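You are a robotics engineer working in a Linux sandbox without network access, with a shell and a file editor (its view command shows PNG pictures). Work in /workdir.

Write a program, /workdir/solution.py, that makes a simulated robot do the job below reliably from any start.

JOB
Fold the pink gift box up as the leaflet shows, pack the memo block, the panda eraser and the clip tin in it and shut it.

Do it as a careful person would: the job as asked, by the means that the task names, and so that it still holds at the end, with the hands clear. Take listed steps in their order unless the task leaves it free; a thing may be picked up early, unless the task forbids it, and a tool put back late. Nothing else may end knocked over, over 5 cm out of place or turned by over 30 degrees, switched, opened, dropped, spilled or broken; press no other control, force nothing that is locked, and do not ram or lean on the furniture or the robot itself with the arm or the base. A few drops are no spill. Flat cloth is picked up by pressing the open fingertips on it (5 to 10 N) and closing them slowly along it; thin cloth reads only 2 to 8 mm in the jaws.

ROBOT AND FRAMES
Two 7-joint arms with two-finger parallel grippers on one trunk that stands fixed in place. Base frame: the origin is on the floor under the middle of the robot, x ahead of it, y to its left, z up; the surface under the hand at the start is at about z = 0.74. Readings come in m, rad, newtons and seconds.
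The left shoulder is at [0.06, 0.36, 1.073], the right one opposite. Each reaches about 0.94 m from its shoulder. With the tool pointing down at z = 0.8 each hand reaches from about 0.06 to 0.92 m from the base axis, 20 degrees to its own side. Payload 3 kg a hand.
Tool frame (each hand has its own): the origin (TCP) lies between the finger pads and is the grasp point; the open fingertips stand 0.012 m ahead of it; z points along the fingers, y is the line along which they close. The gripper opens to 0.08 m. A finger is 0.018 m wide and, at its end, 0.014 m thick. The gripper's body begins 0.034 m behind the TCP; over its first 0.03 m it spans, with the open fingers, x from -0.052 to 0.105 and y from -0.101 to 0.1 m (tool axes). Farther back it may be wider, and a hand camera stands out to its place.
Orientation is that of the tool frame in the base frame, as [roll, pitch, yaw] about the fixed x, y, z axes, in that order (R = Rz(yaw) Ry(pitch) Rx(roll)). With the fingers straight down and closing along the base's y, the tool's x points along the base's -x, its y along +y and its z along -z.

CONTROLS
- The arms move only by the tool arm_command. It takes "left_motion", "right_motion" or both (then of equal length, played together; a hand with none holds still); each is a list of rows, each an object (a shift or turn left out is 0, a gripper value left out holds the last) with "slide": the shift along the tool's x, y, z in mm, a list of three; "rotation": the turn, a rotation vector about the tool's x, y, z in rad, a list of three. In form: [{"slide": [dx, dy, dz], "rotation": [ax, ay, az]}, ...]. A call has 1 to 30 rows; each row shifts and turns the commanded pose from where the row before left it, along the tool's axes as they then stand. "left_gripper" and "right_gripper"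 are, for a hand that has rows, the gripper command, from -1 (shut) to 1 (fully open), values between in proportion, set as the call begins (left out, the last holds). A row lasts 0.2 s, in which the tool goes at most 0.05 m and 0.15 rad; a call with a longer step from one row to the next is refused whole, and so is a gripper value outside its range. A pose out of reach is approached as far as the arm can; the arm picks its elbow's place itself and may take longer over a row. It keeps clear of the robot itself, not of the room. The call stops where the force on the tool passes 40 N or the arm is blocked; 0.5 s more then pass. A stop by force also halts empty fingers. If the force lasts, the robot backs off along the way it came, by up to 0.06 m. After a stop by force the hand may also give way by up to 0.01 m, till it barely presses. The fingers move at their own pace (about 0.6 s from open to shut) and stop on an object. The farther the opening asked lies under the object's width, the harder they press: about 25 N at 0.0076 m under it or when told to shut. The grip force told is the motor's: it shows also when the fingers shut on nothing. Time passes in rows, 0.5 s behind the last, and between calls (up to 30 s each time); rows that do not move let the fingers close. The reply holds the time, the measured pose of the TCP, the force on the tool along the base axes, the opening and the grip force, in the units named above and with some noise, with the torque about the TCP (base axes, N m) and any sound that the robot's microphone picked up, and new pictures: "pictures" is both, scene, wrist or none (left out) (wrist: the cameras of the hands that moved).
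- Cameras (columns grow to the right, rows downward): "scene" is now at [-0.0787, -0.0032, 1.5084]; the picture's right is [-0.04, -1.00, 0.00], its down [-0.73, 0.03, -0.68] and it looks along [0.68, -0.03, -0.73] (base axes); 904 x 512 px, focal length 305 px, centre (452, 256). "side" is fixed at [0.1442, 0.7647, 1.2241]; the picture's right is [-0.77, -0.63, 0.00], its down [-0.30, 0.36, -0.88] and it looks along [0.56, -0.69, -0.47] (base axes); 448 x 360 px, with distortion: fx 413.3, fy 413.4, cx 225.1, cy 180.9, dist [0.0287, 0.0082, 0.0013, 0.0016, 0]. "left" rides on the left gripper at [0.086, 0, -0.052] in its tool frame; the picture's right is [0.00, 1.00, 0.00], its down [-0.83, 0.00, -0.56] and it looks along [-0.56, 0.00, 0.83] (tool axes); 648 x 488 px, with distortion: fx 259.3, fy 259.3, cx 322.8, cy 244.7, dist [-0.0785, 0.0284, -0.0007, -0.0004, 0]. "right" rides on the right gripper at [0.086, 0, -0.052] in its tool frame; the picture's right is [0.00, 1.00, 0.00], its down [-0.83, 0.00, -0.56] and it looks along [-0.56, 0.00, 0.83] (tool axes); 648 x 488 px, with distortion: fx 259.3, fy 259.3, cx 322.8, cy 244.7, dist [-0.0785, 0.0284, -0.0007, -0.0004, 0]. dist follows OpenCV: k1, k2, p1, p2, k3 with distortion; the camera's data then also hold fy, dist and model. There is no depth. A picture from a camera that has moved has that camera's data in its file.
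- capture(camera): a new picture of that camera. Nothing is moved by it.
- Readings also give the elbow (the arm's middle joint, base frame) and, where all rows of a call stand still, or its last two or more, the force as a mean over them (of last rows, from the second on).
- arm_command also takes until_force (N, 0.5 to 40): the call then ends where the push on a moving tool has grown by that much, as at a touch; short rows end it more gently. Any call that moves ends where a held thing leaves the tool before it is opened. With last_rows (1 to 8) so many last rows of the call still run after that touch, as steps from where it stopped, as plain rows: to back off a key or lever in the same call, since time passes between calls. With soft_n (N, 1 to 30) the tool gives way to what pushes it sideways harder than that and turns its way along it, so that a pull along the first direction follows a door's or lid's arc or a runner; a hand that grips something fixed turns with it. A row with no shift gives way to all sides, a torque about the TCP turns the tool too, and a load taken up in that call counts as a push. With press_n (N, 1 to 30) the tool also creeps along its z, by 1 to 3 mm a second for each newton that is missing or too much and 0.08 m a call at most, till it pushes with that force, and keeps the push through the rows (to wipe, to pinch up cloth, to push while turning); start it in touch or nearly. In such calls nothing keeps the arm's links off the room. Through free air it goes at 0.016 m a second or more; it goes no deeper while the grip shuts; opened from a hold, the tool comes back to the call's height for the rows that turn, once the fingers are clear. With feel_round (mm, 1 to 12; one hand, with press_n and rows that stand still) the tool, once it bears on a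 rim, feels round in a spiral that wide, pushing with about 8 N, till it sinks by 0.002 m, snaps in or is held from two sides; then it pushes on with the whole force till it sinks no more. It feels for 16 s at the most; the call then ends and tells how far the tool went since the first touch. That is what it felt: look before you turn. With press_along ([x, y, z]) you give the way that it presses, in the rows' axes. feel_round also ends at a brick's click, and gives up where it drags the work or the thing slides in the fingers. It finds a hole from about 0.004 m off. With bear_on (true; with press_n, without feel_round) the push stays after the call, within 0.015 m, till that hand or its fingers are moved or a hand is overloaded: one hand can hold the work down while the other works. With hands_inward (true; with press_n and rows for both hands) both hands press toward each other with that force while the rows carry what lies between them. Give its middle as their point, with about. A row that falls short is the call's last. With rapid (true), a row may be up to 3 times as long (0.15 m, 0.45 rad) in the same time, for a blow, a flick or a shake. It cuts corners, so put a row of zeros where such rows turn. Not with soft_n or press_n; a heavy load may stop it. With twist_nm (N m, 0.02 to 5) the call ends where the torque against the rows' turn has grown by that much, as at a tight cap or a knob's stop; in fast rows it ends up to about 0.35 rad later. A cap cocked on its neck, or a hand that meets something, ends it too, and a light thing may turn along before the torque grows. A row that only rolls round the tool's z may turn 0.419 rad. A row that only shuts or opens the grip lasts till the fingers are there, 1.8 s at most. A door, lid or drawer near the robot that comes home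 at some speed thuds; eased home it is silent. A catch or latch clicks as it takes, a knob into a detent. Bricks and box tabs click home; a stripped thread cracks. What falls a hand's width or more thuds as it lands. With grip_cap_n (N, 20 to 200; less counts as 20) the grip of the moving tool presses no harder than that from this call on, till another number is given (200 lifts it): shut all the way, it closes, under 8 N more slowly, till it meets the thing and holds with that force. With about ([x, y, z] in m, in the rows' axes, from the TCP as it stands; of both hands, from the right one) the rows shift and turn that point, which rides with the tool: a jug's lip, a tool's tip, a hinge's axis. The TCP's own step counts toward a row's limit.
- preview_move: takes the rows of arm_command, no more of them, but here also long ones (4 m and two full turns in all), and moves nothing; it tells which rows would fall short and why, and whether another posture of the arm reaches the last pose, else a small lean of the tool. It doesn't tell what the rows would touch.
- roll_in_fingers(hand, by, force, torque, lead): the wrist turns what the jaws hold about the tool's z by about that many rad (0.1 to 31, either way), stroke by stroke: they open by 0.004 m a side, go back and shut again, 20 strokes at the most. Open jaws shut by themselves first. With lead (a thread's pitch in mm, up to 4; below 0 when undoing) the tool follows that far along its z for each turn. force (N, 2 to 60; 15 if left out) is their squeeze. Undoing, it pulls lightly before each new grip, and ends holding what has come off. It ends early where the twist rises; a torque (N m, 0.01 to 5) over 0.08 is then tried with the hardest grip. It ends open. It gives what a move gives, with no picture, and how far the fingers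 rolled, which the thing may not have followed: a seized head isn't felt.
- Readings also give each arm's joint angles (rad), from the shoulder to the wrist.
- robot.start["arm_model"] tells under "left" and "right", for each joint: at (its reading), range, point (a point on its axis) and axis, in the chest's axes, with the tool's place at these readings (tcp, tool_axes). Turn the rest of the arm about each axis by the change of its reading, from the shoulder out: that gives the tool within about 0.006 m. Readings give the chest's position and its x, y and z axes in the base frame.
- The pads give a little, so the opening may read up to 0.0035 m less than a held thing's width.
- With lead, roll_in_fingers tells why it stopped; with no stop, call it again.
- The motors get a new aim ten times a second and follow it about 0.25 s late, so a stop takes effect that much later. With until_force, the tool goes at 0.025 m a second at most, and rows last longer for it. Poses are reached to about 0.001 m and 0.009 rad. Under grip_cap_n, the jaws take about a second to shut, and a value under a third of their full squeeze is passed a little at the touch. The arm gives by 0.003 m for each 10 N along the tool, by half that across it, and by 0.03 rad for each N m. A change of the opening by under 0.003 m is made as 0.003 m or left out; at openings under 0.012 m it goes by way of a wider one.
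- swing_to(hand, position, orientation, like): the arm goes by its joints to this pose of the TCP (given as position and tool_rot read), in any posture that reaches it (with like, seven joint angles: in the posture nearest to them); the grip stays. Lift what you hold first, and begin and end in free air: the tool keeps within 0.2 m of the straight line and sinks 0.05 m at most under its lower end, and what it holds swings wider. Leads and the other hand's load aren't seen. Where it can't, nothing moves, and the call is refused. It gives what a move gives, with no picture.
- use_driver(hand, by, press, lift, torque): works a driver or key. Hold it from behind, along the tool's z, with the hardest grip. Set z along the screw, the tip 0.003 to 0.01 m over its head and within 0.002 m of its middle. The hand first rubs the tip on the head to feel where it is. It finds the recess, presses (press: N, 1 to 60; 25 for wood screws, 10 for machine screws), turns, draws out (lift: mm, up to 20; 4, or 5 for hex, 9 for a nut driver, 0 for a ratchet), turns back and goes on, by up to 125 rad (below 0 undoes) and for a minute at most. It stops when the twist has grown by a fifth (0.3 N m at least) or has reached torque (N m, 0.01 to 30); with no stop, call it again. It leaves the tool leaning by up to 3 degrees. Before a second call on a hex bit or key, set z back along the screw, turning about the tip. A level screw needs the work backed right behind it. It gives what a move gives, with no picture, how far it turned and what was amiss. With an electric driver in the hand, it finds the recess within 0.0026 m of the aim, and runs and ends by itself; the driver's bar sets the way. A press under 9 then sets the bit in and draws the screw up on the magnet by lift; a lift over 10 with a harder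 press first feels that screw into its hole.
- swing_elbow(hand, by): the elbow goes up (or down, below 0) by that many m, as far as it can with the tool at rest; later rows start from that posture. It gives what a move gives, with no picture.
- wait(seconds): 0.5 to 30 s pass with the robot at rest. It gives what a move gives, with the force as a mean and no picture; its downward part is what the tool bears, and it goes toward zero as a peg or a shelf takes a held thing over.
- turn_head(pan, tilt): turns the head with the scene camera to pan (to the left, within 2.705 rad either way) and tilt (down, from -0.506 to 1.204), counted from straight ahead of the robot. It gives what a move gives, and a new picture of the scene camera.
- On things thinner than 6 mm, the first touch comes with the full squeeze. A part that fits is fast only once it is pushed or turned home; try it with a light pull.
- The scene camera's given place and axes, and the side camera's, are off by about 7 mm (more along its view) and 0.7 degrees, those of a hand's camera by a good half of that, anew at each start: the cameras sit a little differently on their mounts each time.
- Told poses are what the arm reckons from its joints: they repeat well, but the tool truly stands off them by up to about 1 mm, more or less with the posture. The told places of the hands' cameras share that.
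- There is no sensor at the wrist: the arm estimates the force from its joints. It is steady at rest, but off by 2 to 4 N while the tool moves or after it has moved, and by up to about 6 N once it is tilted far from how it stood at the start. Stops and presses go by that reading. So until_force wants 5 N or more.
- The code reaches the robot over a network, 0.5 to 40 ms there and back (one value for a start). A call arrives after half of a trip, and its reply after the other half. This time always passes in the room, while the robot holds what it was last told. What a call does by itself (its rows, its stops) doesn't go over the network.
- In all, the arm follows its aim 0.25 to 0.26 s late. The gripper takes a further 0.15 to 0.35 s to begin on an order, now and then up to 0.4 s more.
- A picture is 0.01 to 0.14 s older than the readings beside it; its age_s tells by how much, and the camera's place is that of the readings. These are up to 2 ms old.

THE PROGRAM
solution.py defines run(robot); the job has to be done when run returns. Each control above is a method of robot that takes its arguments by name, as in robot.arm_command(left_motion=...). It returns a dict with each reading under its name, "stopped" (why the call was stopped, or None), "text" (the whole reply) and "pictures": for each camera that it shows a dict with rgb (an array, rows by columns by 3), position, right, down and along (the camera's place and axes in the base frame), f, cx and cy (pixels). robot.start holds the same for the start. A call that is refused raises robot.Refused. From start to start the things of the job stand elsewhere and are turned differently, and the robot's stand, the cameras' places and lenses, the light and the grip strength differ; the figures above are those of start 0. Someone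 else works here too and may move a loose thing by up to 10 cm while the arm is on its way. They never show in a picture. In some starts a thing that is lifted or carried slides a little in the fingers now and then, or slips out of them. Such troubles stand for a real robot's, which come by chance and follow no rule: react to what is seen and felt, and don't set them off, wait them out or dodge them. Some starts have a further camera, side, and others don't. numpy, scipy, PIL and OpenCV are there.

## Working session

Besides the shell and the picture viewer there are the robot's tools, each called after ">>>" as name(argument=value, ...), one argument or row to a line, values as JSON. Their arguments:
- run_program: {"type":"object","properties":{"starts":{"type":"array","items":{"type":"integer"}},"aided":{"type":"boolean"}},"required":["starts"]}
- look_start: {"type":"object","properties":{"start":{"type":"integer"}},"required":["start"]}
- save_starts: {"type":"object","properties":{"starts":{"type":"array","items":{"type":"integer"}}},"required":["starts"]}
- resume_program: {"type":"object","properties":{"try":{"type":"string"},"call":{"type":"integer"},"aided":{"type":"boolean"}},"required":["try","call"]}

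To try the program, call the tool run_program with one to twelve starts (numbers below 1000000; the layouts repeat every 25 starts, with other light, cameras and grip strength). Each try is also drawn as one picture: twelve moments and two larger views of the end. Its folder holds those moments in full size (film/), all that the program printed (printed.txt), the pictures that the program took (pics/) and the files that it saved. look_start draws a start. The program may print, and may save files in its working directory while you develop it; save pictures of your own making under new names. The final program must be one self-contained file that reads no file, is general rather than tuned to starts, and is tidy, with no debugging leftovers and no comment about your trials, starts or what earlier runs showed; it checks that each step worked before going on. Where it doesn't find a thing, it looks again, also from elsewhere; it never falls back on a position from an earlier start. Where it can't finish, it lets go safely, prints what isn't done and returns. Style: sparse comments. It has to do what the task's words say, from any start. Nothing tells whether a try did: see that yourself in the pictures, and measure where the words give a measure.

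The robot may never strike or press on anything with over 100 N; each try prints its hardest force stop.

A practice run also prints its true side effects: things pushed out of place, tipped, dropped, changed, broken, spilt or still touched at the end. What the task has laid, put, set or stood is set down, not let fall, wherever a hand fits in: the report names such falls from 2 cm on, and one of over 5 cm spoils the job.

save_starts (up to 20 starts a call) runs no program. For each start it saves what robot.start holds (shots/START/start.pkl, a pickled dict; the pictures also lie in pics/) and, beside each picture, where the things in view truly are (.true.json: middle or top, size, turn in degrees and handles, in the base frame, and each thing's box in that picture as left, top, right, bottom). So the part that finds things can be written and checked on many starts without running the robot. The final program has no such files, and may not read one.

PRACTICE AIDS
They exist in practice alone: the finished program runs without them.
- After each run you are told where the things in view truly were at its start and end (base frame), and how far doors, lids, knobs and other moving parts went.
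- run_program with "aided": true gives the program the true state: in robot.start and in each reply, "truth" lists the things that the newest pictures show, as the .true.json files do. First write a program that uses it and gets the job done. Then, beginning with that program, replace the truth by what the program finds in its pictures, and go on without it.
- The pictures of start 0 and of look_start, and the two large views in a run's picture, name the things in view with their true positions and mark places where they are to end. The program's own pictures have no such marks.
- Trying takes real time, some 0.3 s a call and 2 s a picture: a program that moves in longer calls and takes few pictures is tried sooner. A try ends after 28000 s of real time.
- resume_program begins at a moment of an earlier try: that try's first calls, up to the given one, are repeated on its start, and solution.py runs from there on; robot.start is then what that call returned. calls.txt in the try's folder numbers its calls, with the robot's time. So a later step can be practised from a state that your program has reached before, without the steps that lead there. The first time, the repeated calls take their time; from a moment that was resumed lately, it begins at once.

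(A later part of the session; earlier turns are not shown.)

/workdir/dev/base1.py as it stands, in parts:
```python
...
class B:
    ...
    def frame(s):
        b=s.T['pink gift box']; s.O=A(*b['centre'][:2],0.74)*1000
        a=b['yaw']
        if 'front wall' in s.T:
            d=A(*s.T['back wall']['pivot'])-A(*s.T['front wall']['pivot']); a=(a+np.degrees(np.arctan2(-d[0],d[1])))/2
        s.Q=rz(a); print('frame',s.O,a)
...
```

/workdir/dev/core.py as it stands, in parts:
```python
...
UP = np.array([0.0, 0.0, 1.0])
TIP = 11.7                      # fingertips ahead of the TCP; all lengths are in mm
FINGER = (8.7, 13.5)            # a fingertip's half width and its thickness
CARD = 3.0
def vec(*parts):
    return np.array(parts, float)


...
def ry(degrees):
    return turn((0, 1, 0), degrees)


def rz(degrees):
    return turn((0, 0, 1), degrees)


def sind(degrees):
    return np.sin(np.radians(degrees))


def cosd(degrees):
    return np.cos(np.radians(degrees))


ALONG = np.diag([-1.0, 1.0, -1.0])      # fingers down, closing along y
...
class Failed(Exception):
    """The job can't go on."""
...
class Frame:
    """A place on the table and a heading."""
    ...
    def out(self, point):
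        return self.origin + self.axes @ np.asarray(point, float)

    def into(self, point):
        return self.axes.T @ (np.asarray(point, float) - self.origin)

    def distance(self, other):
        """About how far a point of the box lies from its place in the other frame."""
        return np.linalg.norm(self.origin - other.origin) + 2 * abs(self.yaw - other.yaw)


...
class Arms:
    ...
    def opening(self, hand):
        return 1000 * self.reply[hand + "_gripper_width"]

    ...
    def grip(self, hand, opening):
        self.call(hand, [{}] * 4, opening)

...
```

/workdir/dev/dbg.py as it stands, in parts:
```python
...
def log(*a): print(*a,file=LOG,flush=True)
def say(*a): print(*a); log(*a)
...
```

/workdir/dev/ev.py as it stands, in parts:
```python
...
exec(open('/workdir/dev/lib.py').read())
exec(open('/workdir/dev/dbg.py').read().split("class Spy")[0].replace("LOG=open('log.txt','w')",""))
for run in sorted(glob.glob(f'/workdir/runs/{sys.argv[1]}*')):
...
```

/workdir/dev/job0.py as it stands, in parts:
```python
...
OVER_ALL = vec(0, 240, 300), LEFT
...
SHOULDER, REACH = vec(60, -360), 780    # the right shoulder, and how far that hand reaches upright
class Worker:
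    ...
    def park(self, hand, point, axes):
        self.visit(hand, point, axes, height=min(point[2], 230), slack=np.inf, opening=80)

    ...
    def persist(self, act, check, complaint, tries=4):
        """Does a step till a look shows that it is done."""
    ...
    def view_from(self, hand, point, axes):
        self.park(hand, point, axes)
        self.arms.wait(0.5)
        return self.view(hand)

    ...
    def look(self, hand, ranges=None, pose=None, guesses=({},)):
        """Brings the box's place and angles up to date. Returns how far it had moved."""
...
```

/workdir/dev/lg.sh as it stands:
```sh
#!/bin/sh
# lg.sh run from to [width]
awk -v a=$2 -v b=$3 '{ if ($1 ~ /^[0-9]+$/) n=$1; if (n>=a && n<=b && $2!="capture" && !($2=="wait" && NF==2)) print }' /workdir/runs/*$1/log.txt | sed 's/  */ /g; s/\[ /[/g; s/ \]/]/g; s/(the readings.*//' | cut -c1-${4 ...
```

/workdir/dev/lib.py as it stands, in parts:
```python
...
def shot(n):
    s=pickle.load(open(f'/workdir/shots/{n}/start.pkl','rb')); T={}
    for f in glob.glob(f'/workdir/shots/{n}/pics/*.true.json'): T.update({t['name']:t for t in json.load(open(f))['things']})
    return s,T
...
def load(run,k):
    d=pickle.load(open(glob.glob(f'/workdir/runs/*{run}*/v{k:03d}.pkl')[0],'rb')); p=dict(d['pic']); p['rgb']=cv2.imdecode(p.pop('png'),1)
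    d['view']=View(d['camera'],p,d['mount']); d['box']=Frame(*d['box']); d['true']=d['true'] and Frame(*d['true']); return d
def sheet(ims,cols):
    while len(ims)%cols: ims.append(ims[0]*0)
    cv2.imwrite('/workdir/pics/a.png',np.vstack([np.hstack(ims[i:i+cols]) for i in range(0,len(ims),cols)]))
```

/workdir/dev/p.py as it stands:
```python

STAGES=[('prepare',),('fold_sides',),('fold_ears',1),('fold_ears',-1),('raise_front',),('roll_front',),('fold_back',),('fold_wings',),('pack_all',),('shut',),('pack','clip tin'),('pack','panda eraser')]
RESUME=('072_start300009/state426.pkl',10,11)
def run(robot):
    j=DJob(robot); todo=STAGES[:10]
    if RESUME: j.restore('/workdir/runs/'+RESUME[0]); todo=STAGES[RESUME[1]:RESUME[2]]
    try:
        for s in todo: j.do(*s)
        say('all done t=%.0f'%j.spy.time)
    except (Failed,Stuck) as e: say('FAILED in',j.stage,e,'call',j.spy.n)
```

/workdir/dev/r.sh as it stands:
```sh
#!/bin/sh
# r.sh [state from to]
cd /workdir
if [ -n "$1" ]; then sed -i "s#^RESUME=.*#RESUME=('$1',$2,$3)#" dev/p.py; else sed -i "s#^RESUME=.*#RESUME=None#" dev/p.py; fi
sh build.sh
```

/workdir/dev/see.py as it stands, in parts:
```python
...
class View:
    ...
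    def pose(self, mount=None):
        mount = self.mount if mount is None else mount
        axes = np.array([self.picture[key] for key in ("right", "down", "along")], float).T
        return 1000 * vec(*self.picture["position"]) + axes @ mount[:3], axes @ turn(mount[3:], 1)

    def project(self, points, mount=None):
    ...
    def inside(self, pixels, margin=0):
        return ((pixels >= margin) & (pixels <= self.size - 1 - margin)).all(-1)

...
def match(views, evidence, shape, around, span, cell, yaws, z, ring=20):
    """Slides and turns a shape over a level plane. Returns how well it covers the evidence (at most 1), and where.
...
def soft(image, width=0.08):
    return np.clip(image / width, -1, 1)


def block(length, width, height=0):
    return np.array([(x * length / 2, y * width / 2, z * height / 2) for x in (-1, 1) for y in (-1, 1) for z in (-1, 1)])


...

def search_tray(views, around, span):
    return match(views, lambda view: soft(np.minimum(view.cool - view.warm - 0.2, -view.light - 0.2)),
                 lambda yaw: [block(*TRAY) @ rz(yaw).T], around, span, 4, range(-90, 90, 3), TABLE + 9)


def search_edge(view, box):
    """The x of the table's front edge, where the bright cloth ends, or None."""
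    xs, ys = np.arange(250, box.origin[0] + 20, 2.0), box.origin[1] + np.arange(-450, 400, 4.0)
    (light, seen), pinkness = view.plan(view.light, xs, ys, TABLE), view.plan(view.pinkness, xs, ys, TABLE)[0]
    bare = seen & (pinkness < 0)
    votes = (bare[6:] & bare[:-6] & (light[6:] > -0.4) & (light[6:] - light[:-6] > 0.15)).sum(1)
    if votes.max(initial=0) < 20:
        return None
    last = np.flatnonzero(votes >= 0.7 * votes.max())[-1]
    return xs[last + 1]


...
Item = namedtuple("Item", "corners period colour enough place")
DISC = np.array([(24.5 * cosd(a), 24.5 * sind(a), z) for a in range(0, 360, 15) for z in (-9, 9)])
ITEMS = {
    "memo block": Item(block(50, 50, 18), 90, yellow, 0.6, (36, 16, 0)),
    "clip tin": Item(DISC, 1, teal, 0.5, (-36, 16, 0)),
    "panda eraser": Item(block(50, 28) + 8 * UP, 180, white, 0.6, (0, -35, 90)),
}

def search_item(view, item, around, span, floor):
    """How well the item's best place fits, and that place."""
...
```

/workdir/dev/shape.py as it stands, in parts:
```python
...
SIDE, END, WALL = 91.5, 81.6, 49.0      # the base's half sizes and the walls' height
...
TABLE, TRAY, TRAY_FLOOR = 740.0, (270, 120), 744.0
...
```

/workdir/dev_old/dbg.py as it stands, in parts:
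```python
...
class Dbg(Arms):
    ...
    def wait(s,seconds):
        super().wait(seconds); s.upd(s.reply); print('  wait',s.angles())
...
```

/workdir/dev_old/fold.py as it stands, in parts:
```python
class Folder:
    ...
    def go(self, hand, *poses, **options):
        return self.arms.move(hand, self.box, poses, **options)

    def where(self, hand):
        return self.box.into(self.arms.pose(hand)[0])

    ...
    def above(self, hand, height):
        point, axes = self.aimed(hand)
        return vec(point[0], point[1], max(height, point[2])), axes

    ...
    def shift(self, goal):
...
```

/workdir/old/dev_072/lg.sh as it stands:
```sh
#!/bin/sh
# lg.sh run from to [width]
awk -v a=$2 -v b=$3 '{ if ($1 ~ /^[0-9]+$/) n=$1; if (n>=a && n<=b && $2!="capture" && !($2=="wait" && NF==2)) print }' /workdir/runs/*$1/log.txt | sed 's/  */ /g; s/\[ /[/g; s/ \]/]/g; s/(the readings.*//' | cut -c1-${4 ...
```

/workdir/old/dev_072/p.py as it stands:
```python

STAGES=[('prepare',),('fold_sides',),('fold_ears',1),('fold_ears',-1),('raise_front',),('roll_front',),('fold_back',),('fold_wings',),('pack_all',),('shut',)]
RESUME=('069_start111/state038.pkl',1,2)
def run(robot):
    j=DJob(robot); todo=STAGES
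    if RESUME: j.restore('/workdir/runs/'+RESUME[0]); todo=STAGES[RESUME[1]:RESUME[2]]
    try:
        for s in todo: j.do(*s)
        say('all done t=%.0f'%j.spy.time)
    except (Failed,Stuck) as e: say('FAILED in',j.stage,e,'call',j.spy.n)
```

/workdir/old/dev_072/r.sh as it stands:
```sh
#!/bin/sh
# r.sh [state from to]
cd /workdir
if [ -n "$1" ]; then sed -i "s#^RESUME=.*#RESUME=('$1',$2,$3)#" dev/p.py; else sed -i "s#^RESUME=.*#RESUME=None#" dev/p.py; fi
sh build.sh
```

```bash
cd /workdir; cat dev/job1.py; ls runs | tail -20; sh dev/lg.sh 073_start300009 426 520 220; cat dev/fault.py
```

```text
class Job(Packer):
    """The steps. Near panels are pried from the table or from over its edge, never from right at the edge.

    For far panels the box is kept near that edge, so that the hand stays off the leaflet behind."""

    def prepare(self):
        self.find_tray(self.find_blank())
        self.calibrate()
        self.find_edge()
        x = self.edge + 95 if self.edge >= 450 else max(NEAREST, self.edge + 185)
        self.goal = Frame(x, max(180, self.tray_reach() + 230), TABLE, 0)
        self.lay_out()

    def fold_sides(self):
        ranges = {side: (0, 99) for side in SIDES.values()}
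        goals = {-1: self.goal, 1: Frame(min(self.goal.origin[0], self.edge + 125), self.goal.origin[1], TABLE, 0)}

        def hold(s, on_base):
            if goals[s].distance(self.goal) > 1:
                self.goal = goals[s]
                self.fetch()
            if on_base:
                self.secure("right", vec(10, -66, CARD), rx(18) @ RIGHT)
            else:
                self.secure("right", vec(10, -160, CARD), rx(5) @ RIGHT, ranges)

        def act(attempt):
            for s in (-1, 1):
                if self.angle(SIDES[s]) < 12:
                    hold(s, self.angle("far") < 40)
                    self.pry("left", SIDES[s], vec(s * SIDE, 55, 0), s * U, WALL, LEFT)
                    self.angles[SIDES[s]] = 21
            for s in (1, -1):
                if self.angle(SIDES[s]) < 80:
                    hold(s, False)
                    if self.least(ranges) < 12:
                        return
                    self.bend("left", vec(s * SIDE, 0, 0), s * U, WALL, rx(-8) @ LEFT, 158, 6)
                    self.angles[SIDES[s]] = 86

        def stand():
            self.look("left", ranges)
            return self.least(ranges) >= 80

        self.persist(act, stand, "the side walls don't stand", tries=8)

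    def fold_ears(self, end):
        hand, axes = ("left", LEFT) if end > 0 else ("right", rx(12) @ RIGHT)
        ears = {f"{side} {ENDS[end]} ear": s for s, side in SIDES.items()}
        x = max(NEAREST, self.edge + 45)
        self.goal = Frame(x, max(180, self.tray_reach() + 222), TABLE, -np.clip((x - 560) / 6, 0, 6))

        def act(attempt):
            self.shift()
            if end > 0:
                self.secure("right", vec(10, -160, CARD), RIGHT)
            else:
                self.secure("left", vec(10, 170, CARD), LEFT)
            for ear, s in ears.items():
                if self.angle(ear) < 70:
                    self.tuck_ear(hand, s, end, axes)
                    self.angles[ear] = 91

        def stay_in():
            self.look(hand, {ear: (-12, 108) for ear in ears})
            return self.least(ears) >= 70

        self.persist(act, stay_in, "the ears don't stay in")

    def raise_front(self):
        def act(attempt):
            if self.angle("front") < 16:
                self.secure("left", vec(0, 45, CARD), rx(-12) @ ALONG, pose=(vec(0, -150, 200), RIGHT), opening=0)
                self.pry("right", "front", vec(0, -END, 0), -V, FRONT, ALONG, 52)
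                self.angles["front"] = 22
            self.secure("left", vec(10, 190, CARD), LEFT, {"front": (0, 60)}, newtons=15)
            if self.angle("front") >= 16:
                self.bend("right", vec(0, -END, 0), -V, FRONT, ALONG, 92, 2)
                self.angles.update(front=48, top=4, inner=1)

        def is_up():
            self.look("right", {"front": (0, 75), "top": (0, 60)})
            return self.angle("front") > 38

        self.persist(act, is_up, "the front wall doesn't come up", tries=7)

    def roll_front(self):
        rolled, *sprung = [dict(front=front, top=top, inner=inner)
                           for front, top, inner in ((89, 83, 97), (51, 56, 30), (47, 1, 1), (15, 1, 1))]

        def clicked():
            return any("click" in sound for sound in self.arms.sounds)

        def act(attempt):
            if self.angle("front") < 36:
                self.raise_front()
            if attempt:
                self.secure("left", vec(10, 190, CARD), LEFT, pose=HIGH_UP, newtons=15)
            self.arms.sounds.clear()
            try:
                self.roll_in((0, -2, 1, -3)[attempt % 4])
                for tilt in (15, 20, 25):
                    if not clicked():
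                        self.pinch_front(tilt)
            finally:
                self.arms.grip("right", max(34, self.arms.opening("right") + 8))
            self.go("right", self.above("right", 110), step=15)

        def locked():
            if clicked():
                self.look("right", {"front": (30, 96)}, guesses=[rolled])
                if self.angle("front") > 80:
                    return True
            self.look("right", pose=HIGH_UP, guesses=[rolled, *sprung])
            return clicked() and self.least(rolled) > 70

        self.persist(act, locked, "the tabs aren't in their slots", tries=6)

    def hold_front(self, pose=OVER_ALL):
        self.secure("right", vec(0, -86, WALL + 4), rx(35) @ RIGHT, pose=pose, newtons=18, opening=60)

    def hold_lid(self, far=False):
        y = max(80, self.tray_reach() + 110)
        furthest = min(600, SHOULDER[0] + np.sqrt(840 ** 2 - (y + 175 - SHOULDER[1]) ** 2))
        x = np.clip(furthest, self.edge + 45, self.edge + 100) if self.edge >= 445 else max(NEAREST, self.edge + 155)
        self.goal = Frame(min(x, self.edge + 155) if far else x, y, TABLE, 0)
        self.shift()
        point = vec(np.clip(furthest - self.goal.origin[0], -25, 0), 165, CARD)
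        self.secure("right", point, rx(18) @ RIGHT, pose=OVER_LID, newtons=26, opening=30)

    def look_at_lid(self):
        self.look("left", {"back": (0, 72), "lid": (0, 45), "flap": (0, 75)}, OVER_ALL)
        return self.angle("back") + self.angle("lid") / 2

    def fold_back(self):
        """The flap is lifted first as a handle. It gets its fold once the wall has been upright."""
        hinge = vec(0, END + WALL + LID, 0)

        def act(attempt):
            if self.angle("flap") < 27 and self.angle("back") < 12:
                self.hold_lid()
                if self.angle("flap") < 12:
                    self.pry("left", "flap", hinge + 50 * U, V, FLAP, ALONG)
                self.bend("left", hinge, V, FLAP, LEFT, 70 + 5 * attempt, 2)
                self.angles["flap"] = 36
                self.look("left", {"flap": (0, 75)}, OVER_LID)
            if self.angle("flap") >= 27 or self.angle("back") >= 12:
                self.shift()
                self.hold_front()
                self.swing_back((98, 19, 4), (42, 98, 2))
                self.angles.update(back=32, lid=4, flap=54)

        self.persist(act, lambda: self.look_at_lid() > 25, "the back wall stays flat", tries=6)

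    def fold_wings(self):
        """The sprung lid is laid back on the table, where it can be held down, and stood up again afterwards."""
        wings = {f"{side} wing": s for s, side in SIDES.items()}
        axes = rx(-17) @ LEFT

        def act(attempt):
            if self.angle("back") + self.angle("lid") / 2 > 15:
                self.hold_front()
                self.swing_back((0, 70, 3))
                self.angles.update(back=4, lid=0)
                if self.look_at_lid() > 15:
                    return
            for wing, s in wings.items():
                if self.angle(wing) < 86:
                    self.hold_lid(far=s > 0)
                    if self.angle(wing) < 12:
                        self.pry("left", wing, vec(s * LID_SIDE, 260, 0), s * U, WING, axes)
                    self.bend("left", vec(s * LID_SIDE, 260, 0), s * U, WING, axes, 154 + 3 * attempt, 5)
                    self.angles[wing] = 88

        def stay_up():
            self.look("left", {name: (0, 99) for name in (*wings, "flap")}, OVER_LID)
            return self.least(wings) >= 86

        self.persist(act, stay_up, "the lid's wings don't stay up", tries=8)
        self.goal = Frame(max(self.goal.origin[0], self.edge + 102), self.goal.origin[1], TABLE, 0)
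        self.fold_back()

    def shut(self):
        self.goal = Frame(self.goal.origin[0], max(self.goal.origin[1], self.tray_reach() + 140), TABLE, 0)
        guesses = [dict(back=back, lid=lid, flap=flap)
                   for back, lid, flap in ((88, 93, 86), (52, 51, 44), (76, 51, 44), (45, 10, 55))]

        def act(attempt):
            self.shift()
            if self.angle("lid") > 38:
                self.hold_front(BESIDE)
                self.open_lid()
                self.angles.update(back=6, lid=30)
                self.look_at_lid()
            self.hold_front()
            self.swing_lid()
            self.box = Frame(*self.box.out(-10 * V), self.box.yaw)
            self.angles.update(back=90, lid=71)
            self.look("right", pose=AT_FRONT)
            self.tuck()

        def stays_shut():
            self.park("right", *AT_FRONT)
            self.park("left", *BESIDE)
            self.arms.wait(3)
            self.look("left", pose=BESIDE, guesses=guesses)
            return self.angle("back") + self.angle("lid") > 170

        self.persist(act, stays_shut, "the lid doesn't stay shut")

    def let_go(self):
        """Puts a load back where it was taken from, and lifts the open hands away."""
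        with contextlib.suppress(Stuck, self.robot.Refused):
            if self.source and self.holding():
                self.set_down(self.source)
        with contextlib.suppress(Stuck, self.robot.Refused):
            self.retreat()
068_start85
068_start87
068_start90
068_start94
068_start95
069_start101
069_start103
069_start105
069_start111
069_start117
069_start122
070_start117
071_start111
072_start1006
072_start20008
072_start300009
072_start4014
072_start50016
072_start600018
073_start300009
427 r [39.1 -252.2 230.5] F [1 0 -1] w80 |o2 [0 0 1] 0 lf=51 l=9 rlw=89 llw=90 wt=80 fw=90 rfe=90 iw=99 lfe=90 bw=34 block@[646 136 752] t0 eraser@[740 -73 752] t0 tin@[619 -190 753] t0 
ITEM v1 memo block None true [646. 136.] z752 tilt 0 None
ITEM v1 panda eraser [738. -72.5] true [740. -73.] z752 tilt 0 dyaw 0
ITEM v1 clip tin [619. -189.5] true [619. -190.] z753 tilt 0 dyaw -42
430 r [9.5 -308. 104.3] F [1 -2 0] w80 |o1 [0 0 1] 0 
ITEM v2 clip tin [619. -188.5] true [619. -190.] z753 tilt 0 dyaw 43
433 r [9.1 -307.5 73.7] F [1 -1 0] w70 |o1 [0 0 1] 0 
434 r [9.1 -307.3 23.9] F [0 -1 -1] w70 |o1 [0 0 1] 0 
435 r [9.3 -307.4 23.6] F [1 -1 -1] w47/23N |o1 [0 0 1] 0 
436 r [9.5 -307.4 85.7] F [0 -1 -1] w47/23N |o1 [0 0 1] 0 tin@[619 -189 815] t0 
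437 l [-0.3 240.3 300.4] F [0 0 0] w80 |o2 [0 0 1] 0 
FIT v3 left good 202 0.87 at [610.5 120.] 0.1 doubt [0.4 0.7 0.1] err [-0.5 1.3] 0.1 back=36(34.3) lid=7(9.1)
440 r [-12.3 -149.6 85.7] e[23.7 -165.6 0.7] ea9 F [1 -1 -2] w35 |o1 [0 -1 1] -0 ls=89 rs=89 tin@[596 -38 749] t0 stopped in row 10 (right hand): the held thing left the tool; the commanded pose is now the measured one
441 r [-12.4 -149.3 85.9] F [1 -1 -2] w62 |o1 [0 -1 1] -0 
442 r [-12.4 -149.4 85.9] F [1 -1 -2] w62 |o1 [0 -1 1] -0 
443 r [-66.6 16.1 233.3] F [1 -1 -1] w80 |o1 [0 -1 1] -0 lbe=91 
ITEM v4 memo block [648. 136.9] true [646. 136.] z752 tilt 0 dyaw 0
ITEM v4 panda eraser [738.5 -73.] true [740. -73.] z752 tilt 0 dyaw 2
ITEM v4 clip tin [596.5 -38.1] true [596. -38.] z749 tilt 0 dyaw -34
446 r [-43.9 -157.9 230.8] F [1 -1 -1] w80 |o1 [0 -1 1] -0 
ITEM v5 memo block [646.5 136.9] true [646. 136.] z752 tilt 0 dyaw 0
ITEM v5 panda eraser [738. -73.5] true [740. -73.] z752 tilt 0 dyaw 1
ITEM v5 clip tin [596.5 -37.1] true [596. -38.] z749 tilt 0 dyaw -37
449 r [-14.1 -156.8 99.9] F [1 -2 -1] w80 |o1 [0 -1 1] -0 
ITEM v6 clip tin [595. -37.1] true [596. -38.] z749 tilt 0 dyaw -41
452 r [-16.1 -156.6 70.1] F [1 -2 -1] w70 |o2 [0 -1 1] -0 
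453 r [-15.4 -157.2 19.5] F [0 0 -1] w70 |o2 [0 -1 1] -0 
454 r [-15.4 -157.2 19.5] F [0 0 0] w47/22N |o2 [0 -1 1] -0 
455 r [-15.4 -157. 85.9] F [1 0 -1] w47/22N |o2 [0 -1 1] -0 tin@[595 -37 816] t0 
456 l [-0.5 239.9 300.4] F [-2 -1 0] w80 |o2 [0 -1 1] -0 
FIT v7 left good 202 0.88 at [610.6 119.9] 0.1 doubt [0.4 0.7 0.1] err [-0.6 1.3] -0.1 back=37(None) lid=7(9.1)
459 r [-36.1 15.6 85.4] F [0 -2 -2] w47/22N |o1 [0 -1 1] -0 rbe=91 tin@[574 136 815] t0 
460 r [-35.8 16.2 42.4] F [1 0 -2] w47/21N |o1 [0 -1 1] -0 tin@[575 136 771] t0 
461 r [-35.6 16.4 23.] e[0.4 0.4 6.3] F [0 -1 0] w47/22N |o1 [0 -1 1] -0 tin@[575 136 752] t0 TOUCH
462 r [-35.5 16.3 23.] F [0 -1 0] w62 |o1 [0 -1 1] -0 
463 r [-35.6 15.6 84.4] F [1 0 -1] w62 |o1 [0 -1 1] -0 
464 r [-66.4 15.8 233.5] F [0 -1 -2] w80 |o2 [0 -1 1] -0 
ITEM v8 memo block [648. 136.4] true [646. 136.] z752 tilt 0 dyaw 0
ITEM v8 panda eraser [739. -73.5] true [740. -73.] z752 tilt 0 dyaw 0
ITEM v8 clip tin [575.6 136.9] true [575. 136.] z752 tilt 0 dyaw -2
DONE pack edge 508.0 goal [611. 119.] tray 3.9392680322837066
all done t=898
s=open('/workdir/solution.py').read()
def sub(a,b):
    global s
    assert s.count(a)==1,a
    s=s.replace(a,b)
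sub("for extra in (0, 2, 4):","for extra in self.extras():")
sub("""tip(92, 91), tip(88.5, 85), tip(82, 79.5), tip(74.5, 76), tip(63.5 - extra, 75), step=2)""","""*[tip(92, 91), tip(88.5, 85), tip(82, 79.5), tip(74.5, 76), tip(63.5 - extra, 75)][:1 if extra<0 else 9], step=2)""")
sub("""        for z in (18, 12, 6):
""","""        if self.fault('roll'): raise Stuck('injected')
        for z in (18, 12, 6):
""")
sub("""    def retreat(s):
""","""    def fault(s,kind):
        mode=int(1e4*s.spy.start['left_position'][0])%3; done=s.__dict__.setdefault('faults',set())
        if kind in done or kind not in (('roll','local'),('outer',),('roll','outer'))[mode]: return False
        done.add(kind); say('INJECT',kind); return True
    def extras(s): return (-28,2,4) if s.fault('local') else (-28,) if s.fault('outer') else (0,2,4)
    def retreat(s):
""")
open('/workdir/solution.py','w').write(s)
```

```bash
cd /workdir; ls shots | tr '\n' ' '; cat > dev/t29.py <<'E'
exec(open('/workdir/dev/lib.py').read())
import os
for n in sorted(map(int,os.listdir('/workdir/shots'))):
    if n>=25: continue
    s,T=shot(n)
    t=T['blue present tray']; F=Frame(*(vec(*t['centre'])*1000),t['yaw'])
    if n==0: print(t,[T[k] for k in ITEMS])
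    print(n,F.origin[:2].round(),'%.0f'%F.yaw,*['%s %s %.0f'%(k.split()[1],F.into(vec(*T[k]['centre'])*1000)[:2].round(),(T[k]['yaw']-F.yaw+90)%180-90) for k in ITEMS if k in T])
E
python3 dev/t29.py
python3 - <<'E'
exec(open('/workdir/dev/lib.py').read())
a=load('073_start300009',2)['view'].picture['rgb'][...,::-1]; b=load('073_start300009',6)['view'].picture['rgb'][...,::-1]
sheet([a,b],2)
E
```

```text
0 1 10 11 12 13 14 15 16 17 18 19 2 20 21 22 23 24 3 4 5 6 7 8 9 {'name': 'blue present tray', 'centre': [0.67, -0.157, 0.746], 'size': [0.27, 0.12, 0.012], 'yaw': 19.0, 'tilt': 0, 'foot_top_z': [0.74, 0.752], 'box': [66, 169, 217, 308]} [{'name': 'memo block', 'centre': [0.663, -0.159, 0.753], 'size': [0.05, 0.05, 0.018], 'yaw': 112.0, 'tilt': 0, 'foot_top_z': [0.744, 0.762], 'box': [123, 230, 168, 266]}, {'name': 'clip tin', 'centre': [0.746, -0.131, 0.753], 'size': [0.049, 0.049, 0.018], 'yaw': 109.0, 'tilt': 0, 'foot_top_z': [0.744, 0.762], 'box': [161, 271, 190, 296]}, {'name': 'panda eraser', 'centre': [0.587, -0.185, 0.752], 'size': [0.05, 0.028, 0.017], 'yaw': 103.0, 'tilt': 0, 'foot_top_z': [0.744, 0.761], 'box': [93, 198, 133, 222]}]
0 [ 670. -157.] 19 block [-7.  0.] -87 tin [80. -0.] -90 eraser [-88.   1.] 84
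1 [650. -72.] -168 block [-8. -0.] -87 tin [80.  0.] -90 eraser [-88.  -1.] 84Traceback (most recent call last):
  File "/workdir/dev/t29.py", line 6, in <module>
    t=T['blue present tray']; F=Frame(*(vec(*t['centre'])*1000),t['yaw'])
      ~^^^^^^^^^^^^^^^^^^^^^
KeyError: 'blue present tray'
```

View /workdir/pics/a.png

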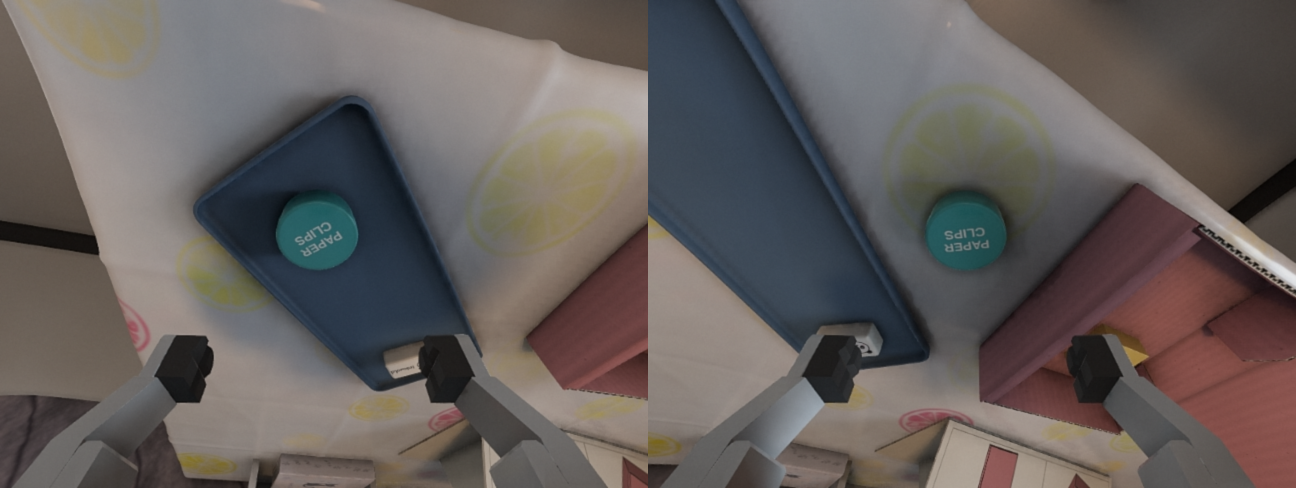

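```bash
cd /workdir; cat > dev/pack.py <<'E'


def outside(frame, corners, points):
    """How far each point lies outside the outline of a frame's corners; inside counts below 0."""
    hull = cv2.convexHull(np.float32(corners[:, :2]))
    return vec(*(-cv2.pointPolygonTest(hull, frame.into(point)[:2].tolist(), True) for point in points))


class Packer(Folder):
    CARRY = WALL + 34       # the TCP's height with an item in the hand
    OPEN = 63               # the jaws' opening round an item

    def __init__(self, robot):
        super().__init__(robot)
        self.items, self.source, self.missed = {}, None, None

    def floor(self, place):
        if (np.abs(self.box.into(place.origin)[:2]) < (SIDE, END)).all():
            return TABLE + CARD
        return TRAY_FLOOR if (np.abs(self.tray.into(place.origin)[:2]) < vec(*TRAY) / 2).all() else TABLE

    def on_floor(self, point, yaw):
        return Frame(*point[:2], self.floor(Frame(*point, yaw)), yaw)

    def sight(self, view, name, around, span, share=1.0):
        score, place = search_item(view, ITEMS[name], around.origin, span, self.floor(around))
        if self.floor(place) != self.floor(around):
            score, place = search_item(view, ITEMS[name], place.origin, 10, self.floor(place))
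        if score > share * ITEMS[name].enough:
            self.items[name] = place
            return place

    def bearing_of(self, place):
        """A place's direction from the right shoulder, and how far it lies beyond the upright hand's reach."""
        x, y = place.origin[:2] - SHOULDER
        return np.degrees(np.arctan2(y, x)), max(0, np.hypot(x, y) - REACH)

    def over(self, place, height):
        """The right hand's pose over a place, in the box's frame. It leans for far places."""
        direction, beyond = self.bearing_of(place)
        lean = min(22, beyond / 3.1 / max(0.5, cosd(place.yaw - direction)))
        axes = rz(place.yaw - self.box.yaw) @ ry(-lean) @ ALONG
        return self.box.into(place.origin + UP * (height + FINGER[0] * sind(lean))) - 7 * axes[:, 2] * (1, 1, 0), axes

    def survey(self, name):
        """Looks for an item where it was last, then over the tray, the box and the table around."""
        middle = (self.box.origin + self.tray.origin) / 2
        spots = [self.items.get(name, self.tray).origin, self.tray.origin, self.box.origin, middle,
                 middle + 130 * U, self.tray.origin - 160 * V, middle - 130 * U, self.tray.origin + 130 * U]
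        for spot in spots:
            around = Frame(*spot, 0)
            view = self.view_from("right", *self.over(Frame(*(spot - 30 * U), 0), 230))
            score, tray = search_tray([view], self.tray.origin, 120)
            if score > 0.58 and view.inside(view.project(tray.origin + block(*TRAY) @ tray.axes.T)).sum() >= 6:
                self.tray = tray
            for other in ITEMS:
                if other in self.items and other != name:
                    self.sight(view, other, self.items[other], 60)
                elif other != name:
                    self.sight(view, other, around, 200)
            place = self.sight(view, name, around, 200)
            if place:
                return place
        raise Failed(f"the {name} isn't to be seen")

    def room(self, name, low, high):
        """The least gap that the tray's rim and the other items leave to the low points, and the box's walls to the high."""
        gaps = [np.abs(outside(self.tray, block(*TRAY), low) + 2) - 2,
                np.abs(outside(self.box, block(2 * SIDE, 2 * END), high) + 3) - 5]
        gaps += [outside(place, ITEMS[other].corners, low) for other, place in self.items.items() if other != name]
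        return np.concatenate(gaps).min()

    def finger_room(self, name, grasp):
        """The room round the open fingers, which thicken upward."""
        return self.room(name, *([grasp.out((x, s * y, 0)) for x in (-9, -3, 3, 9) for s in (1, -1)
                                  for y in np.linspace(27, self.OPEN / 2 + thickness, 6)] for thickness in (FINGER[1], 24)))

    def grasp_on(self, name, place):
        """The grasp, as a frame whose y the jaws close along, that leaves the fingers most room."""
        direction, beyond = self.bearing_of(place)
        yaws = place.yaw + 90 + max(ITEMS[name].period, 10) * np.arange(-36, 37)
        return max((self.on_floor(place.origin, yaw) for yaw in yaws if -50 <= yaw < 130),
                   key=lambda grasp: min(self.finger_room(name, grasp), 8) - abs(grasp.yaw - direction) * (1 + beyond) / 30)

    def spot_for(self, name):
        """The item's place in the box, or the nearest one that is free."""
        own_u, own_v, yaw = ITEMS[name].place

        def merit(spot):
            body = [spot.out(point) for point in ITEMS[name].corners @ rz(90).T]
            room = min(self.finger_room(name, spot), self.room(name, body + [spot.origin], body), 4)
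            return room - np.linalg.norm(self.box.into(spot.origin)[:2] - (own_u, own_v)) / 50

        return max((self.on_floor(self.box.out((u, v, 0)), self.box.yaw + yaw)
                    for u in (own_u, -50, -25, 0, 25, 50) for v in (own_v, -15, 0, 18, 48 if yaw else 8)), key=merit)

    def holding(self):
        return 44 < self.arms.opening("right") < 54 and self.arms.reply["right_gripper_force"] > 8

    def nudge(self, name, place):
        """Drags an item under the shut fingertips to where it has more room."""
        def merit(way):
            passed = [place.origin + way * s for s in (0.5, 1)]
            return min(self.room(name, passed, passed), passed[1][0] - self.edge - 30) + self.room(name, passed[1:], passed[1:])

        way = max((rz(angle) @ U * 32 for angle in range(0, 360, 15)), key=merit)
        yaw = max((0, 45, 90), key=lambda yaw: min(self.room(name, *[[Frame(*place.origin, yaw).out(s * 22 * V) for s in (1, -1)]] * 2), 10))
        top = self.on_floor(place.origin, yaw)
        self.go("right", self.over(top, 95), opening=0)
        if not self.go("right", self.over(top, TIP + 11), step=3, until_force=6):
            point, axes = self.above("right", 0)
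            self.arms.bearing.add("right")
            self.go("right", (point + self.box.axes.T @ way, axes), step=2.5, press_n=7)
        self.go("right", self.above("right", self.CARRY), step=20)

    def pick(self, name):
        """Returns whether the item hangs in the right hand."""
        hand, place = "right", self.survey(name)
        for _ in range(3):
            seen = self.sight(self.view_from(hand, *self.over(self.grasp_on(name, place), 100)), name, place, 60)
            if seen is None:
                return False
            place, steady = seen, np.linalg.norm(seen.origin - place.origin) < 12
            if steady:
                break
        grasp, missed, self.missed = self.grasp_on(name, place), self.missed, None
        if self.finger_room(name, grasp) < 1 or missed and np.linalg.norm(missed.origin - place.origin) < 10:
            self.nudge(name, place)
            return False
        self.go(hand, self.over(grasp, 85), self.over(grasp, TIP + 58), opening=self.OPEN)
        if self.go(hand, self.over(grasp, TIP + 4), step=5, until_force=7):
            self.arms.grip(hand, 0)
            if self.holding():
                self.source = grasp
                self.go(hand, self.above(hand, self.CARRY), step=15, carrying=True)
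                return self.holding()
        self.missed = place
        self.arms.grip(hand, self.OPEN)
        self.go(hand, self.above(hand, self.CARRY))
        return False

    def set_down(self, spot):
        """Lowers the load, and lets go only where it has come down to the floor. Returns whether it was set down."""
        hand = "right"
        self.go(hand, self.above(hand, self.CARRY), self.over(spot, TABLE + self.CARRY - spot.origin[2]), step=20, carrying=True)
        if self.holding() and self.go(hand, self.over(spot, TIP + 24), step=5, until_force=6, carrying=True):
            self.go(hand, self.over(spot, TIP - 1), step=2, until_force=5, carrying=True)
        down = self.where(hand)[2] < TIP + 22
        if down or not self.holding():
            self.arms.grip(hand, self.OPEN)
        self.go(hand, self.above(hand, self.CARRY), step=20, carrying=True)
        return down

    def packed(self, name):
        if self.holding():
            return False
        place = self.survey(name)
        corners = np.array([self.box.into(place.out(corner)) for corner in ITEMS[name].corners])
        return (np.abs(corners[:, 0]) < 80).all() and (np.abs(corners[:, 1] - 6) < 68).all()

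    def pack(self, name):
        """An item that has slipped is taken up again and set down, even if it fell into the box."""
        was_set_down = False

        def act(attempt):
            nonlocal was_set_down
            was_set_down = attempt >= 8
            if not self.holding() and self.box.distance(self.goal) > 30:
                self.shift()
                self.park("left", *OVER_ALL)
            if self.holding() or self.pick(name):
                self.look("left", pose=OVER_ALL)
                spot = self.spot_for(name)
                if self.box.distance(self.goal) < 40 and self.set_down(spot):
                    self.items[name], was_set_down = spot, True
                elif self.holding():
                    self.set_down(self.source)
                else:
                    self.items[name] = Frame(*self.arms.pose("right")[0][:2], TABLE, 0)

        self.persist(act, lambda: was_set_down and self.packed(name), f"the {name} isn't in the box", tries=12)

    def pack_all(self):
        missing = list(ITEMS)
        for _ in range(3):
            for name in missing:
                self.pack(name)
            missing = [name for name in ITEMS if not self.packed(name)]
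            if not missing:
                return
        raise Failed(f"the {missing[0]} doesn't stay in the box")
E
python3 - <<'E'
p='/workdir/dev/see.py'; s=open(p).read()
a=s.index('def search_tray'); b=s.index('def search_edge')
s=s[:a]+'''def search_tray(views, around, span):
    def blue(view):
        return soft(np.minimum(view.cool - view.warm - 0.2, -view.light - 0.2))

    def shape(yaw):
        return [block(*TRAY) @ rz(yaw).T]

    rough = match(views, blue, shape, around, span, 4, range(-90, 90, 3), TABLE + 9)[1]
    return match(views, blue, shape, rough.origin, 6, 1.5, rough.yaw + np.arange(-3, 4), TABLE + 9)


'''+s[b:]
s=s.replace('''    "clip tin": Item(DISC, 1, teal, 0.5, (-36, 16, 0)),
    "panda eraser": Item(block(50, 28) + 8 * UP, 180, white, 0.6, (0, -35, 90)),
''','''    "panda eraser": Item(block(50, 28) + 8 * UP, 180, white, 0.6, (18, -36, 90)),
    "clip tin": Item(DISC, 1, teal, 0.5, (-36, 14, 0)),
''').replace("yellow, 0.6, (36, 16, 0)","yellow, 0.6, (36, 14, 0)")
open(p,'w').write(s)
E
cat dev/fold.py | sed -n 1,60p
```

```text
def pusher(hinge, out, axes):
    """The pose for a fingertip whose leading lower edge is so far out from a crease and so high."""
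    k = int(abs(axes[:, 1] @ out) > abs(axes[:, 0] @ out))
    corner = -np.sign(axes[:, k] @ out) * FINGER[k] * axes[:, k] + TIP * axes[:, 2]
    corner = corner + np.sign(-axes[2, 1 - k]) * FINGER[1 - k] * axes[:, 1 - k] * (abs(axes[2, 1 - k]) > 0.02)
    return lambda reach, height: (hinge + out * reach + UP * height - corner, axes)


def by_finger(corner, tilt, opening):
    """The pose, closing along v, that puts the inner corner of the fingertip toward the lid at a (v, z)."""
    axes = rx(tilt) @ ALONG
    return vec(0, *corner) - opening / 2 * axes[:, 1] - TIP * axes[:, 2], axes


def on_inner(front, top, inner, tilt, along, opening):
    """One fingertip so far along the inner wall's outer face, with whichever of its corners comes first."""
    slope = front + top + inner
    leading = FINGER[1] * (slope + tilt < 180)
    corner = vec(-END, 1.5) + 1.5 * vec(-sind(slope), -cosd(slope)) - leading * vec(cosd(tilt), sind(tilt))
    for length, a in ((WALL, front), (ROLL, front + top), (along + leading, slope)):
        corner += length * vec(-cosd(a), sind(a))
    return by_finger(corner, tilt, opening)


def by_flap(back, flap):
    """The pose that pinches the flap while the lid and the back wall lie in one plane."""
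    point = vec(0, END, 1.5) + (WALL + LID) * vec(0, cosd(back), sind(back)) + 28 * vec(0, cosd(back + flap), sind(back + flap))
    return point, rx(back + flap - 90) @ ALONG


def on_lid(wall, lid, length):
    """The left fingertip on the lid's outer face; late in the arc it rolls onto its rear edge."""
    a = wall + lid
    tilt = min(50, 195 - a)
    axes = rx(-tilt) @ LEFT
    rolled = a > 180 - tilt
    length -= 2 * FINGER[0] * rolled
    point = vec(0, END + WALL * cosd(wall) + length * cosd(a) + 1.5 * sind(a),
                1.5 + WALL * sind(wall) + length * sind(a) - 1.5 * cosd(a))
    return point - TIP * axes[:, 2] - (1 if rolled else -1) * FINGER[0] * axes[:, 0], axes


def astride(lid):
    """One left finger on the lid, the other behind the back wall."""
    axes = rx(lid - 98) @ ALONG
    length = 79 * axes[1, 1] / sind(lid) - 2
    point = vec(0, END - length * sind(lid) + 1.5 * cosd(lid), 1.5 + WALL + length * cosd(lid) + 1.5 * sind(lid))
    return point + 40 * axes[:, 1] - TIP * axes[:, 2], axes


class Folder(Worker):
    """The single strokes. A crease keeps little more than half its bend, so each is bent well past its angle."""

    def pry(self, hand, name, hinge, out, length, axes, angle=50):
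        """Lifts a flat panel by its edge, far enough that it stays off the table."""
        tip, preload = pusher(hinge, out, axes), 5
        dip = 0.4 if out[0] < 0 else -0.7       # a push away from the robot bends the arm down by itself
        self.visit(hand, *tip(length + 7, 16), opening=0)
```

```bash
cd /workdir; python3 - <<'E'
p='/workdir/dev/pack.py'; s=open(p).read()
a=s.index('    def finger_room'); b=s.index('    def spot_for')
s=s[:a]+'''    def finger_room(self, name, grasp, opening=OPEN):
        """The room round the fingers, which thicken upward."""
        return self.room(name, *([grasp.out((x, s * y, 0)) for x in (-9, -3, 3, 9) for s in (1, -1)
                                  for y in opening / 2 + np.linspace(-4, thickness, 6)] for thickness in (FINGER[1], 24)))

    def grasp_on(self, name, place, opening=OPEN):
        """The grasp, as a frame whose y the jaws close along, that leaves the fingers most room."""
        direction, beyond = self.bearing_of(place)

        def merit(grasp):
            return min(self.finger_room(name, grasp, opening), 8) - abs(grasp.yaw - direction) * (1 + beyond) / 30

        yaws = place.yaw + 90 + (max(ITEMS[name].period, 10) if opening else 10) * np.arange(-36, 37)
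        return max((self.on_floor(place.origin, yaw) for yaw in yaws if -50 <= yaw < 130), key=merit)

'''+s[b:]
a=s.index('        way = max((rz(angle)'); b=s.index('    def pick')
s=s[:a]+'''        way = max((rz(angle) @ U * 32 for angle in range(0, 360, 15)), key=merit)
        top = self.grasp_on(name, Frame(*(place.origin + way / 8), 0), 0)
        self.go("right", self.over(top, 95), opening=0)
        if not self.go("right", self.over(top, TIP + 11), step=3, until_force=6):
            point, axes = self.above("right", 0)
            try:
                self.go("right", (point + self.box.axes.T @ way, axes), step=2.5, press_n=7)
            finally:
                self.arms.bearing.add("right")
        self.go("right", self.above("right", self.CARRY), step=20)

'''+s[b:]
open(p,'w').write(s)
p='/workdir/dev/dbg.py'; s=open(p).read()
s=s.replace("    def retreat(s):\n",'''    drop=None
    def set_down(s,spot):
        if not s.drop: return super().set_down(spot)
        f,x,y,yaw,h=s.drop; s.drop=None; F=getattr(s,f) if f in('box','tray') else s.items[f]
        yaw=(F.yaw+yaw+50)%180-50; P=Frame(*F.out((x,y,0))[:2],TABLE,yaw)
        s.go('right',s.over(P,s.CARRY),s.over(P,h),step=20,carrying=True); s.arms.grip('right',70); s.arms.wait(1); s.go('right',s.above('right',s.CARRY)); s.view('left'); return False
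    def trial(s,name,*drop):
        s.drop=drop; n=s.spy.n; s.pack(name); say('TRIAL',name,drop,'calls',n,s.spy.n,'tray',s.spy.T.get('blue present tray',{}).get('centre'),s.spy.T.get('blue present tray',{}).get('yaw'))
    def nudge(s,name,place): say('NUDGE',name,place.origin[:2],'call',s.spy.n); super().nudge(name,place)
    def grasp_on(s,name,place,*a):
        g=super().grasp_on(name,place,*a); log('GRASP yaw %.0f room %.1f'%(g.yaw,s.finger_room(name,g,*a)),'tray',s.tray.origin[:2],s.tray.yaw); return g
    def retreat(s):
''')
open(p,'w').write(s)
p='/workdir/dev/p.py'; s=open(p).read()
s=s.replace("('pack','panda eraser')]","""('pack','panda eraser')]
T,E,M='clip tin','panda eraser','memo block'
STAGES+=[('trial',T,'tray',106,31,0,40),('trial',T,'tray',0,53,0,83),('trial',T,'box',-61,-45,0,70),('trial',T,'box',-20,-86,0,83),('trial',T,'box',-30,-68,0,83)] #12-16
""")
open(p,'w').write(s)
E
sh dev/r.sh 072_start300009/state426.pkl 12 17
```

```text
(no output)
```

>>> resume_program(
  try="072_start300009",
  call=426,
  aided=true,
)

```text
start 300009: the program ran to its end; ended at 1284 s after 294 calls; force stops 1, the hardest at 40 N; side effects: none; picture: runs/074_start300009/film.png
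truly, at the start (base frame, m): pink gift box middle [0.707, 0.237, 0.741], turned -5.0 degrees; memo block middle [0.682, -0.129, 0.753], turned -43.0 degrees; pink gift box inside top [0.707, 0.238, 0.743], turned -5.0 degrees; panda eraser middle [0.74, -0.073, 0.752], turned -52.0 degrees; clip tin middle [0.619, -0.19, 0.753], turned -46.0 degrees; pink gift box left side middle [0.591, 0.246, 0.741], turned to 0.0 degrees (shut 90.0, open 0.0); pink gift box left back ear middle [0.6, 0.352, 0.741], turned to 0.0 degrees (shut 90.0, open 0.0); blue present tray middle [0.676, -0.134, 0.746], turned -136.0 degrees; pink gift box left front ear middle [0.582, 0.139, 0.741], turned to -0.0 degrees (shut 90.0, open 0.0); pink gift box left lid wing middle [0.619, 0.455, 0.741], turned to 0.0 degrees (shut 90.0, open 0.0); pink gift box back wall middle [0.715, 0.342, 0.741], turned to -0.0 degrees (shut 90.0, open 0.0); pink gift box lid middle [0.724, 0.443, 0.741], turned to 0.0 degrees (shut 90.0, open 0.0); pink gift box front wall middle [0.698, 0.131, 0.741], turned to -0.0 degrees (shut 90.0, open 0.0); pink gift box wall top middle [0.696, 0.103, 0.741], turned to -0.0 degrees (shut 90.0, open 0.0); pink gift box inner wall middle [0.693, 0.076, 0.741], turned to -0.0 degrees (shut 90.0, open 0.0); pink gift box right side middle [0.822, 0.227, 0.741], turned to 0.0 degrees (shut 90.0, open 0.0)
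truly, at the end (base frame, m): pink gift box middle [0.612, 0.12, 0.741], turned 0.0 degrees; memo block middle [0.647, 0.138, 0.752], turned -90.0 degrees; pink gift box inside top [0.612, 0.122, 0.743], turned 0.0 degrees; panda eraser middle [0.743, -0.08, 0.752], turned -51.0 degrees; clip tin middle [0.577, 0.134, 0.752], turned 101.0 degrees; pink gift box lid flap middle [0.611, 0.353, 0.894], turned to 50.7 degrees (shut 90.0, open 0.0); pink gift box left lid wing middle [0.524, 0.287, 0.837], turned to 90.2 degrees (shut 90.0, open 0.0); pink gift box left side middle [0.52, 0.12, 0.766], turned to 88.7 degrees (shut 90.0, open 0.0); pink gift box left back ear middle [0.547, 0.198, 0.767], turned to 91.0 degrees (shut 90.0, open 0.0); pink gift box wall top middle [0.612, 0.042, 0.791], turned to 80.7 degrees (shut 90.0, open 0.0); pink gift box lid middle [0.611, 0.298, 0.821], turned to 9.0 degrees (shut 90.0, open 0.0); pink gift box right lid wing middle [0.698, 0.288, 0.837], turned to 89.1 degrees (shut 90.0, open 0.0); pink gift box inner wall middle [0.612, 0.045, 0.767], turned to 98.3 degrees (shut 90.0, open 0.0); pink gift box front wall middle [0.612, 0.038, 0.766], turned to 89.5 degrees (shut 90.0, open 0.0); pink gift box back wall middle [0.611, 0.222, 0.755], turned to 34.1 degrees (shut 90.0, open 0.0); pink gift box right back ear middle [0.676, 0.198, 0.767], turned to 90.8 degrees (shut 90.0, open 0.0)
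truly, parts that move: pink gift box left side turns from 90 (shut) to 0 (open) degrees: 0 at the start, 0 to 88.7 on the way, 88.7 at the end; pink gift box left back ear turns from 90 (shut) to 0 (open) degrees: 0 at the start, 0 to 91 on the way, 91 at the end; pink gift box left front ear turns from 90 (shut) to 0 (open) degrees: -0 at the start, -0 to 89.6 on the way, 89.6 at the end; pink gift box left lid wing turns from 90 (shut) to 0 (open) degrees: 0 at the start, 0 to 90.2 on the way, 90.2 at the end; pink gift box back wall turns from 90 (shut) to 0 (open) degrees: -0 at the start, -0 to 34.3 on the way, 34.1 at the end; pink gift box lid turns from 90 (shut) to 0 (open) degrees: 0 at the start, 0 to 9.1 on the way, 9 at the end; pink gift box front wall turns from 90 (shut) to 0 (open) degrees: -0 at the start, -0 to 89.5 on the way, 89.5 at the end; pink gift box wall top turns from 90 (shut) to 0 (open) degrees: -0 at the start, -0 to 80.7 on the way, 80.7 at the end
TRIAL clip tin ('tray', 106, 31, 0, 40) calls 426 476 tray [0.68, -0.141, 0.746] -138.0
TRIAL clip tin ('tray', 0, 53, 0, 83) calls 476 515 tray [0.68, -0.141, 0.746] -138.0
NUDGE clip tin [548.5  76.1] call 539
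NUDGE clip tin [574.5  91.6] call 550
TRIAL clip tin ('box', -61, -45, 0, 70) calls 515 576 tray [0.68, -0.141, 0.746] -138.0
NUDGE clip tin [591.5 -37. ] call 610
HARD at call 613
RETREAT Stuck('stopped in row 7 (right hand): the force on the tool passed its limit at 40 N (the  call 613
NUDGE clip tin [602.5 -33.5] call 634
NUDGE clip tin [576.  -48.5] call 655
TRIAL clip tin ('box', -20, -86, 0, 83) calls 576 681 tray [0.68, -0.141, 0.746] -138.0
TRIAL clip tin ('box', -30, -68, 0, 83) calls 681 720 tray [0.68, -0.141, 0.746] -138.0
all done t=1284
```

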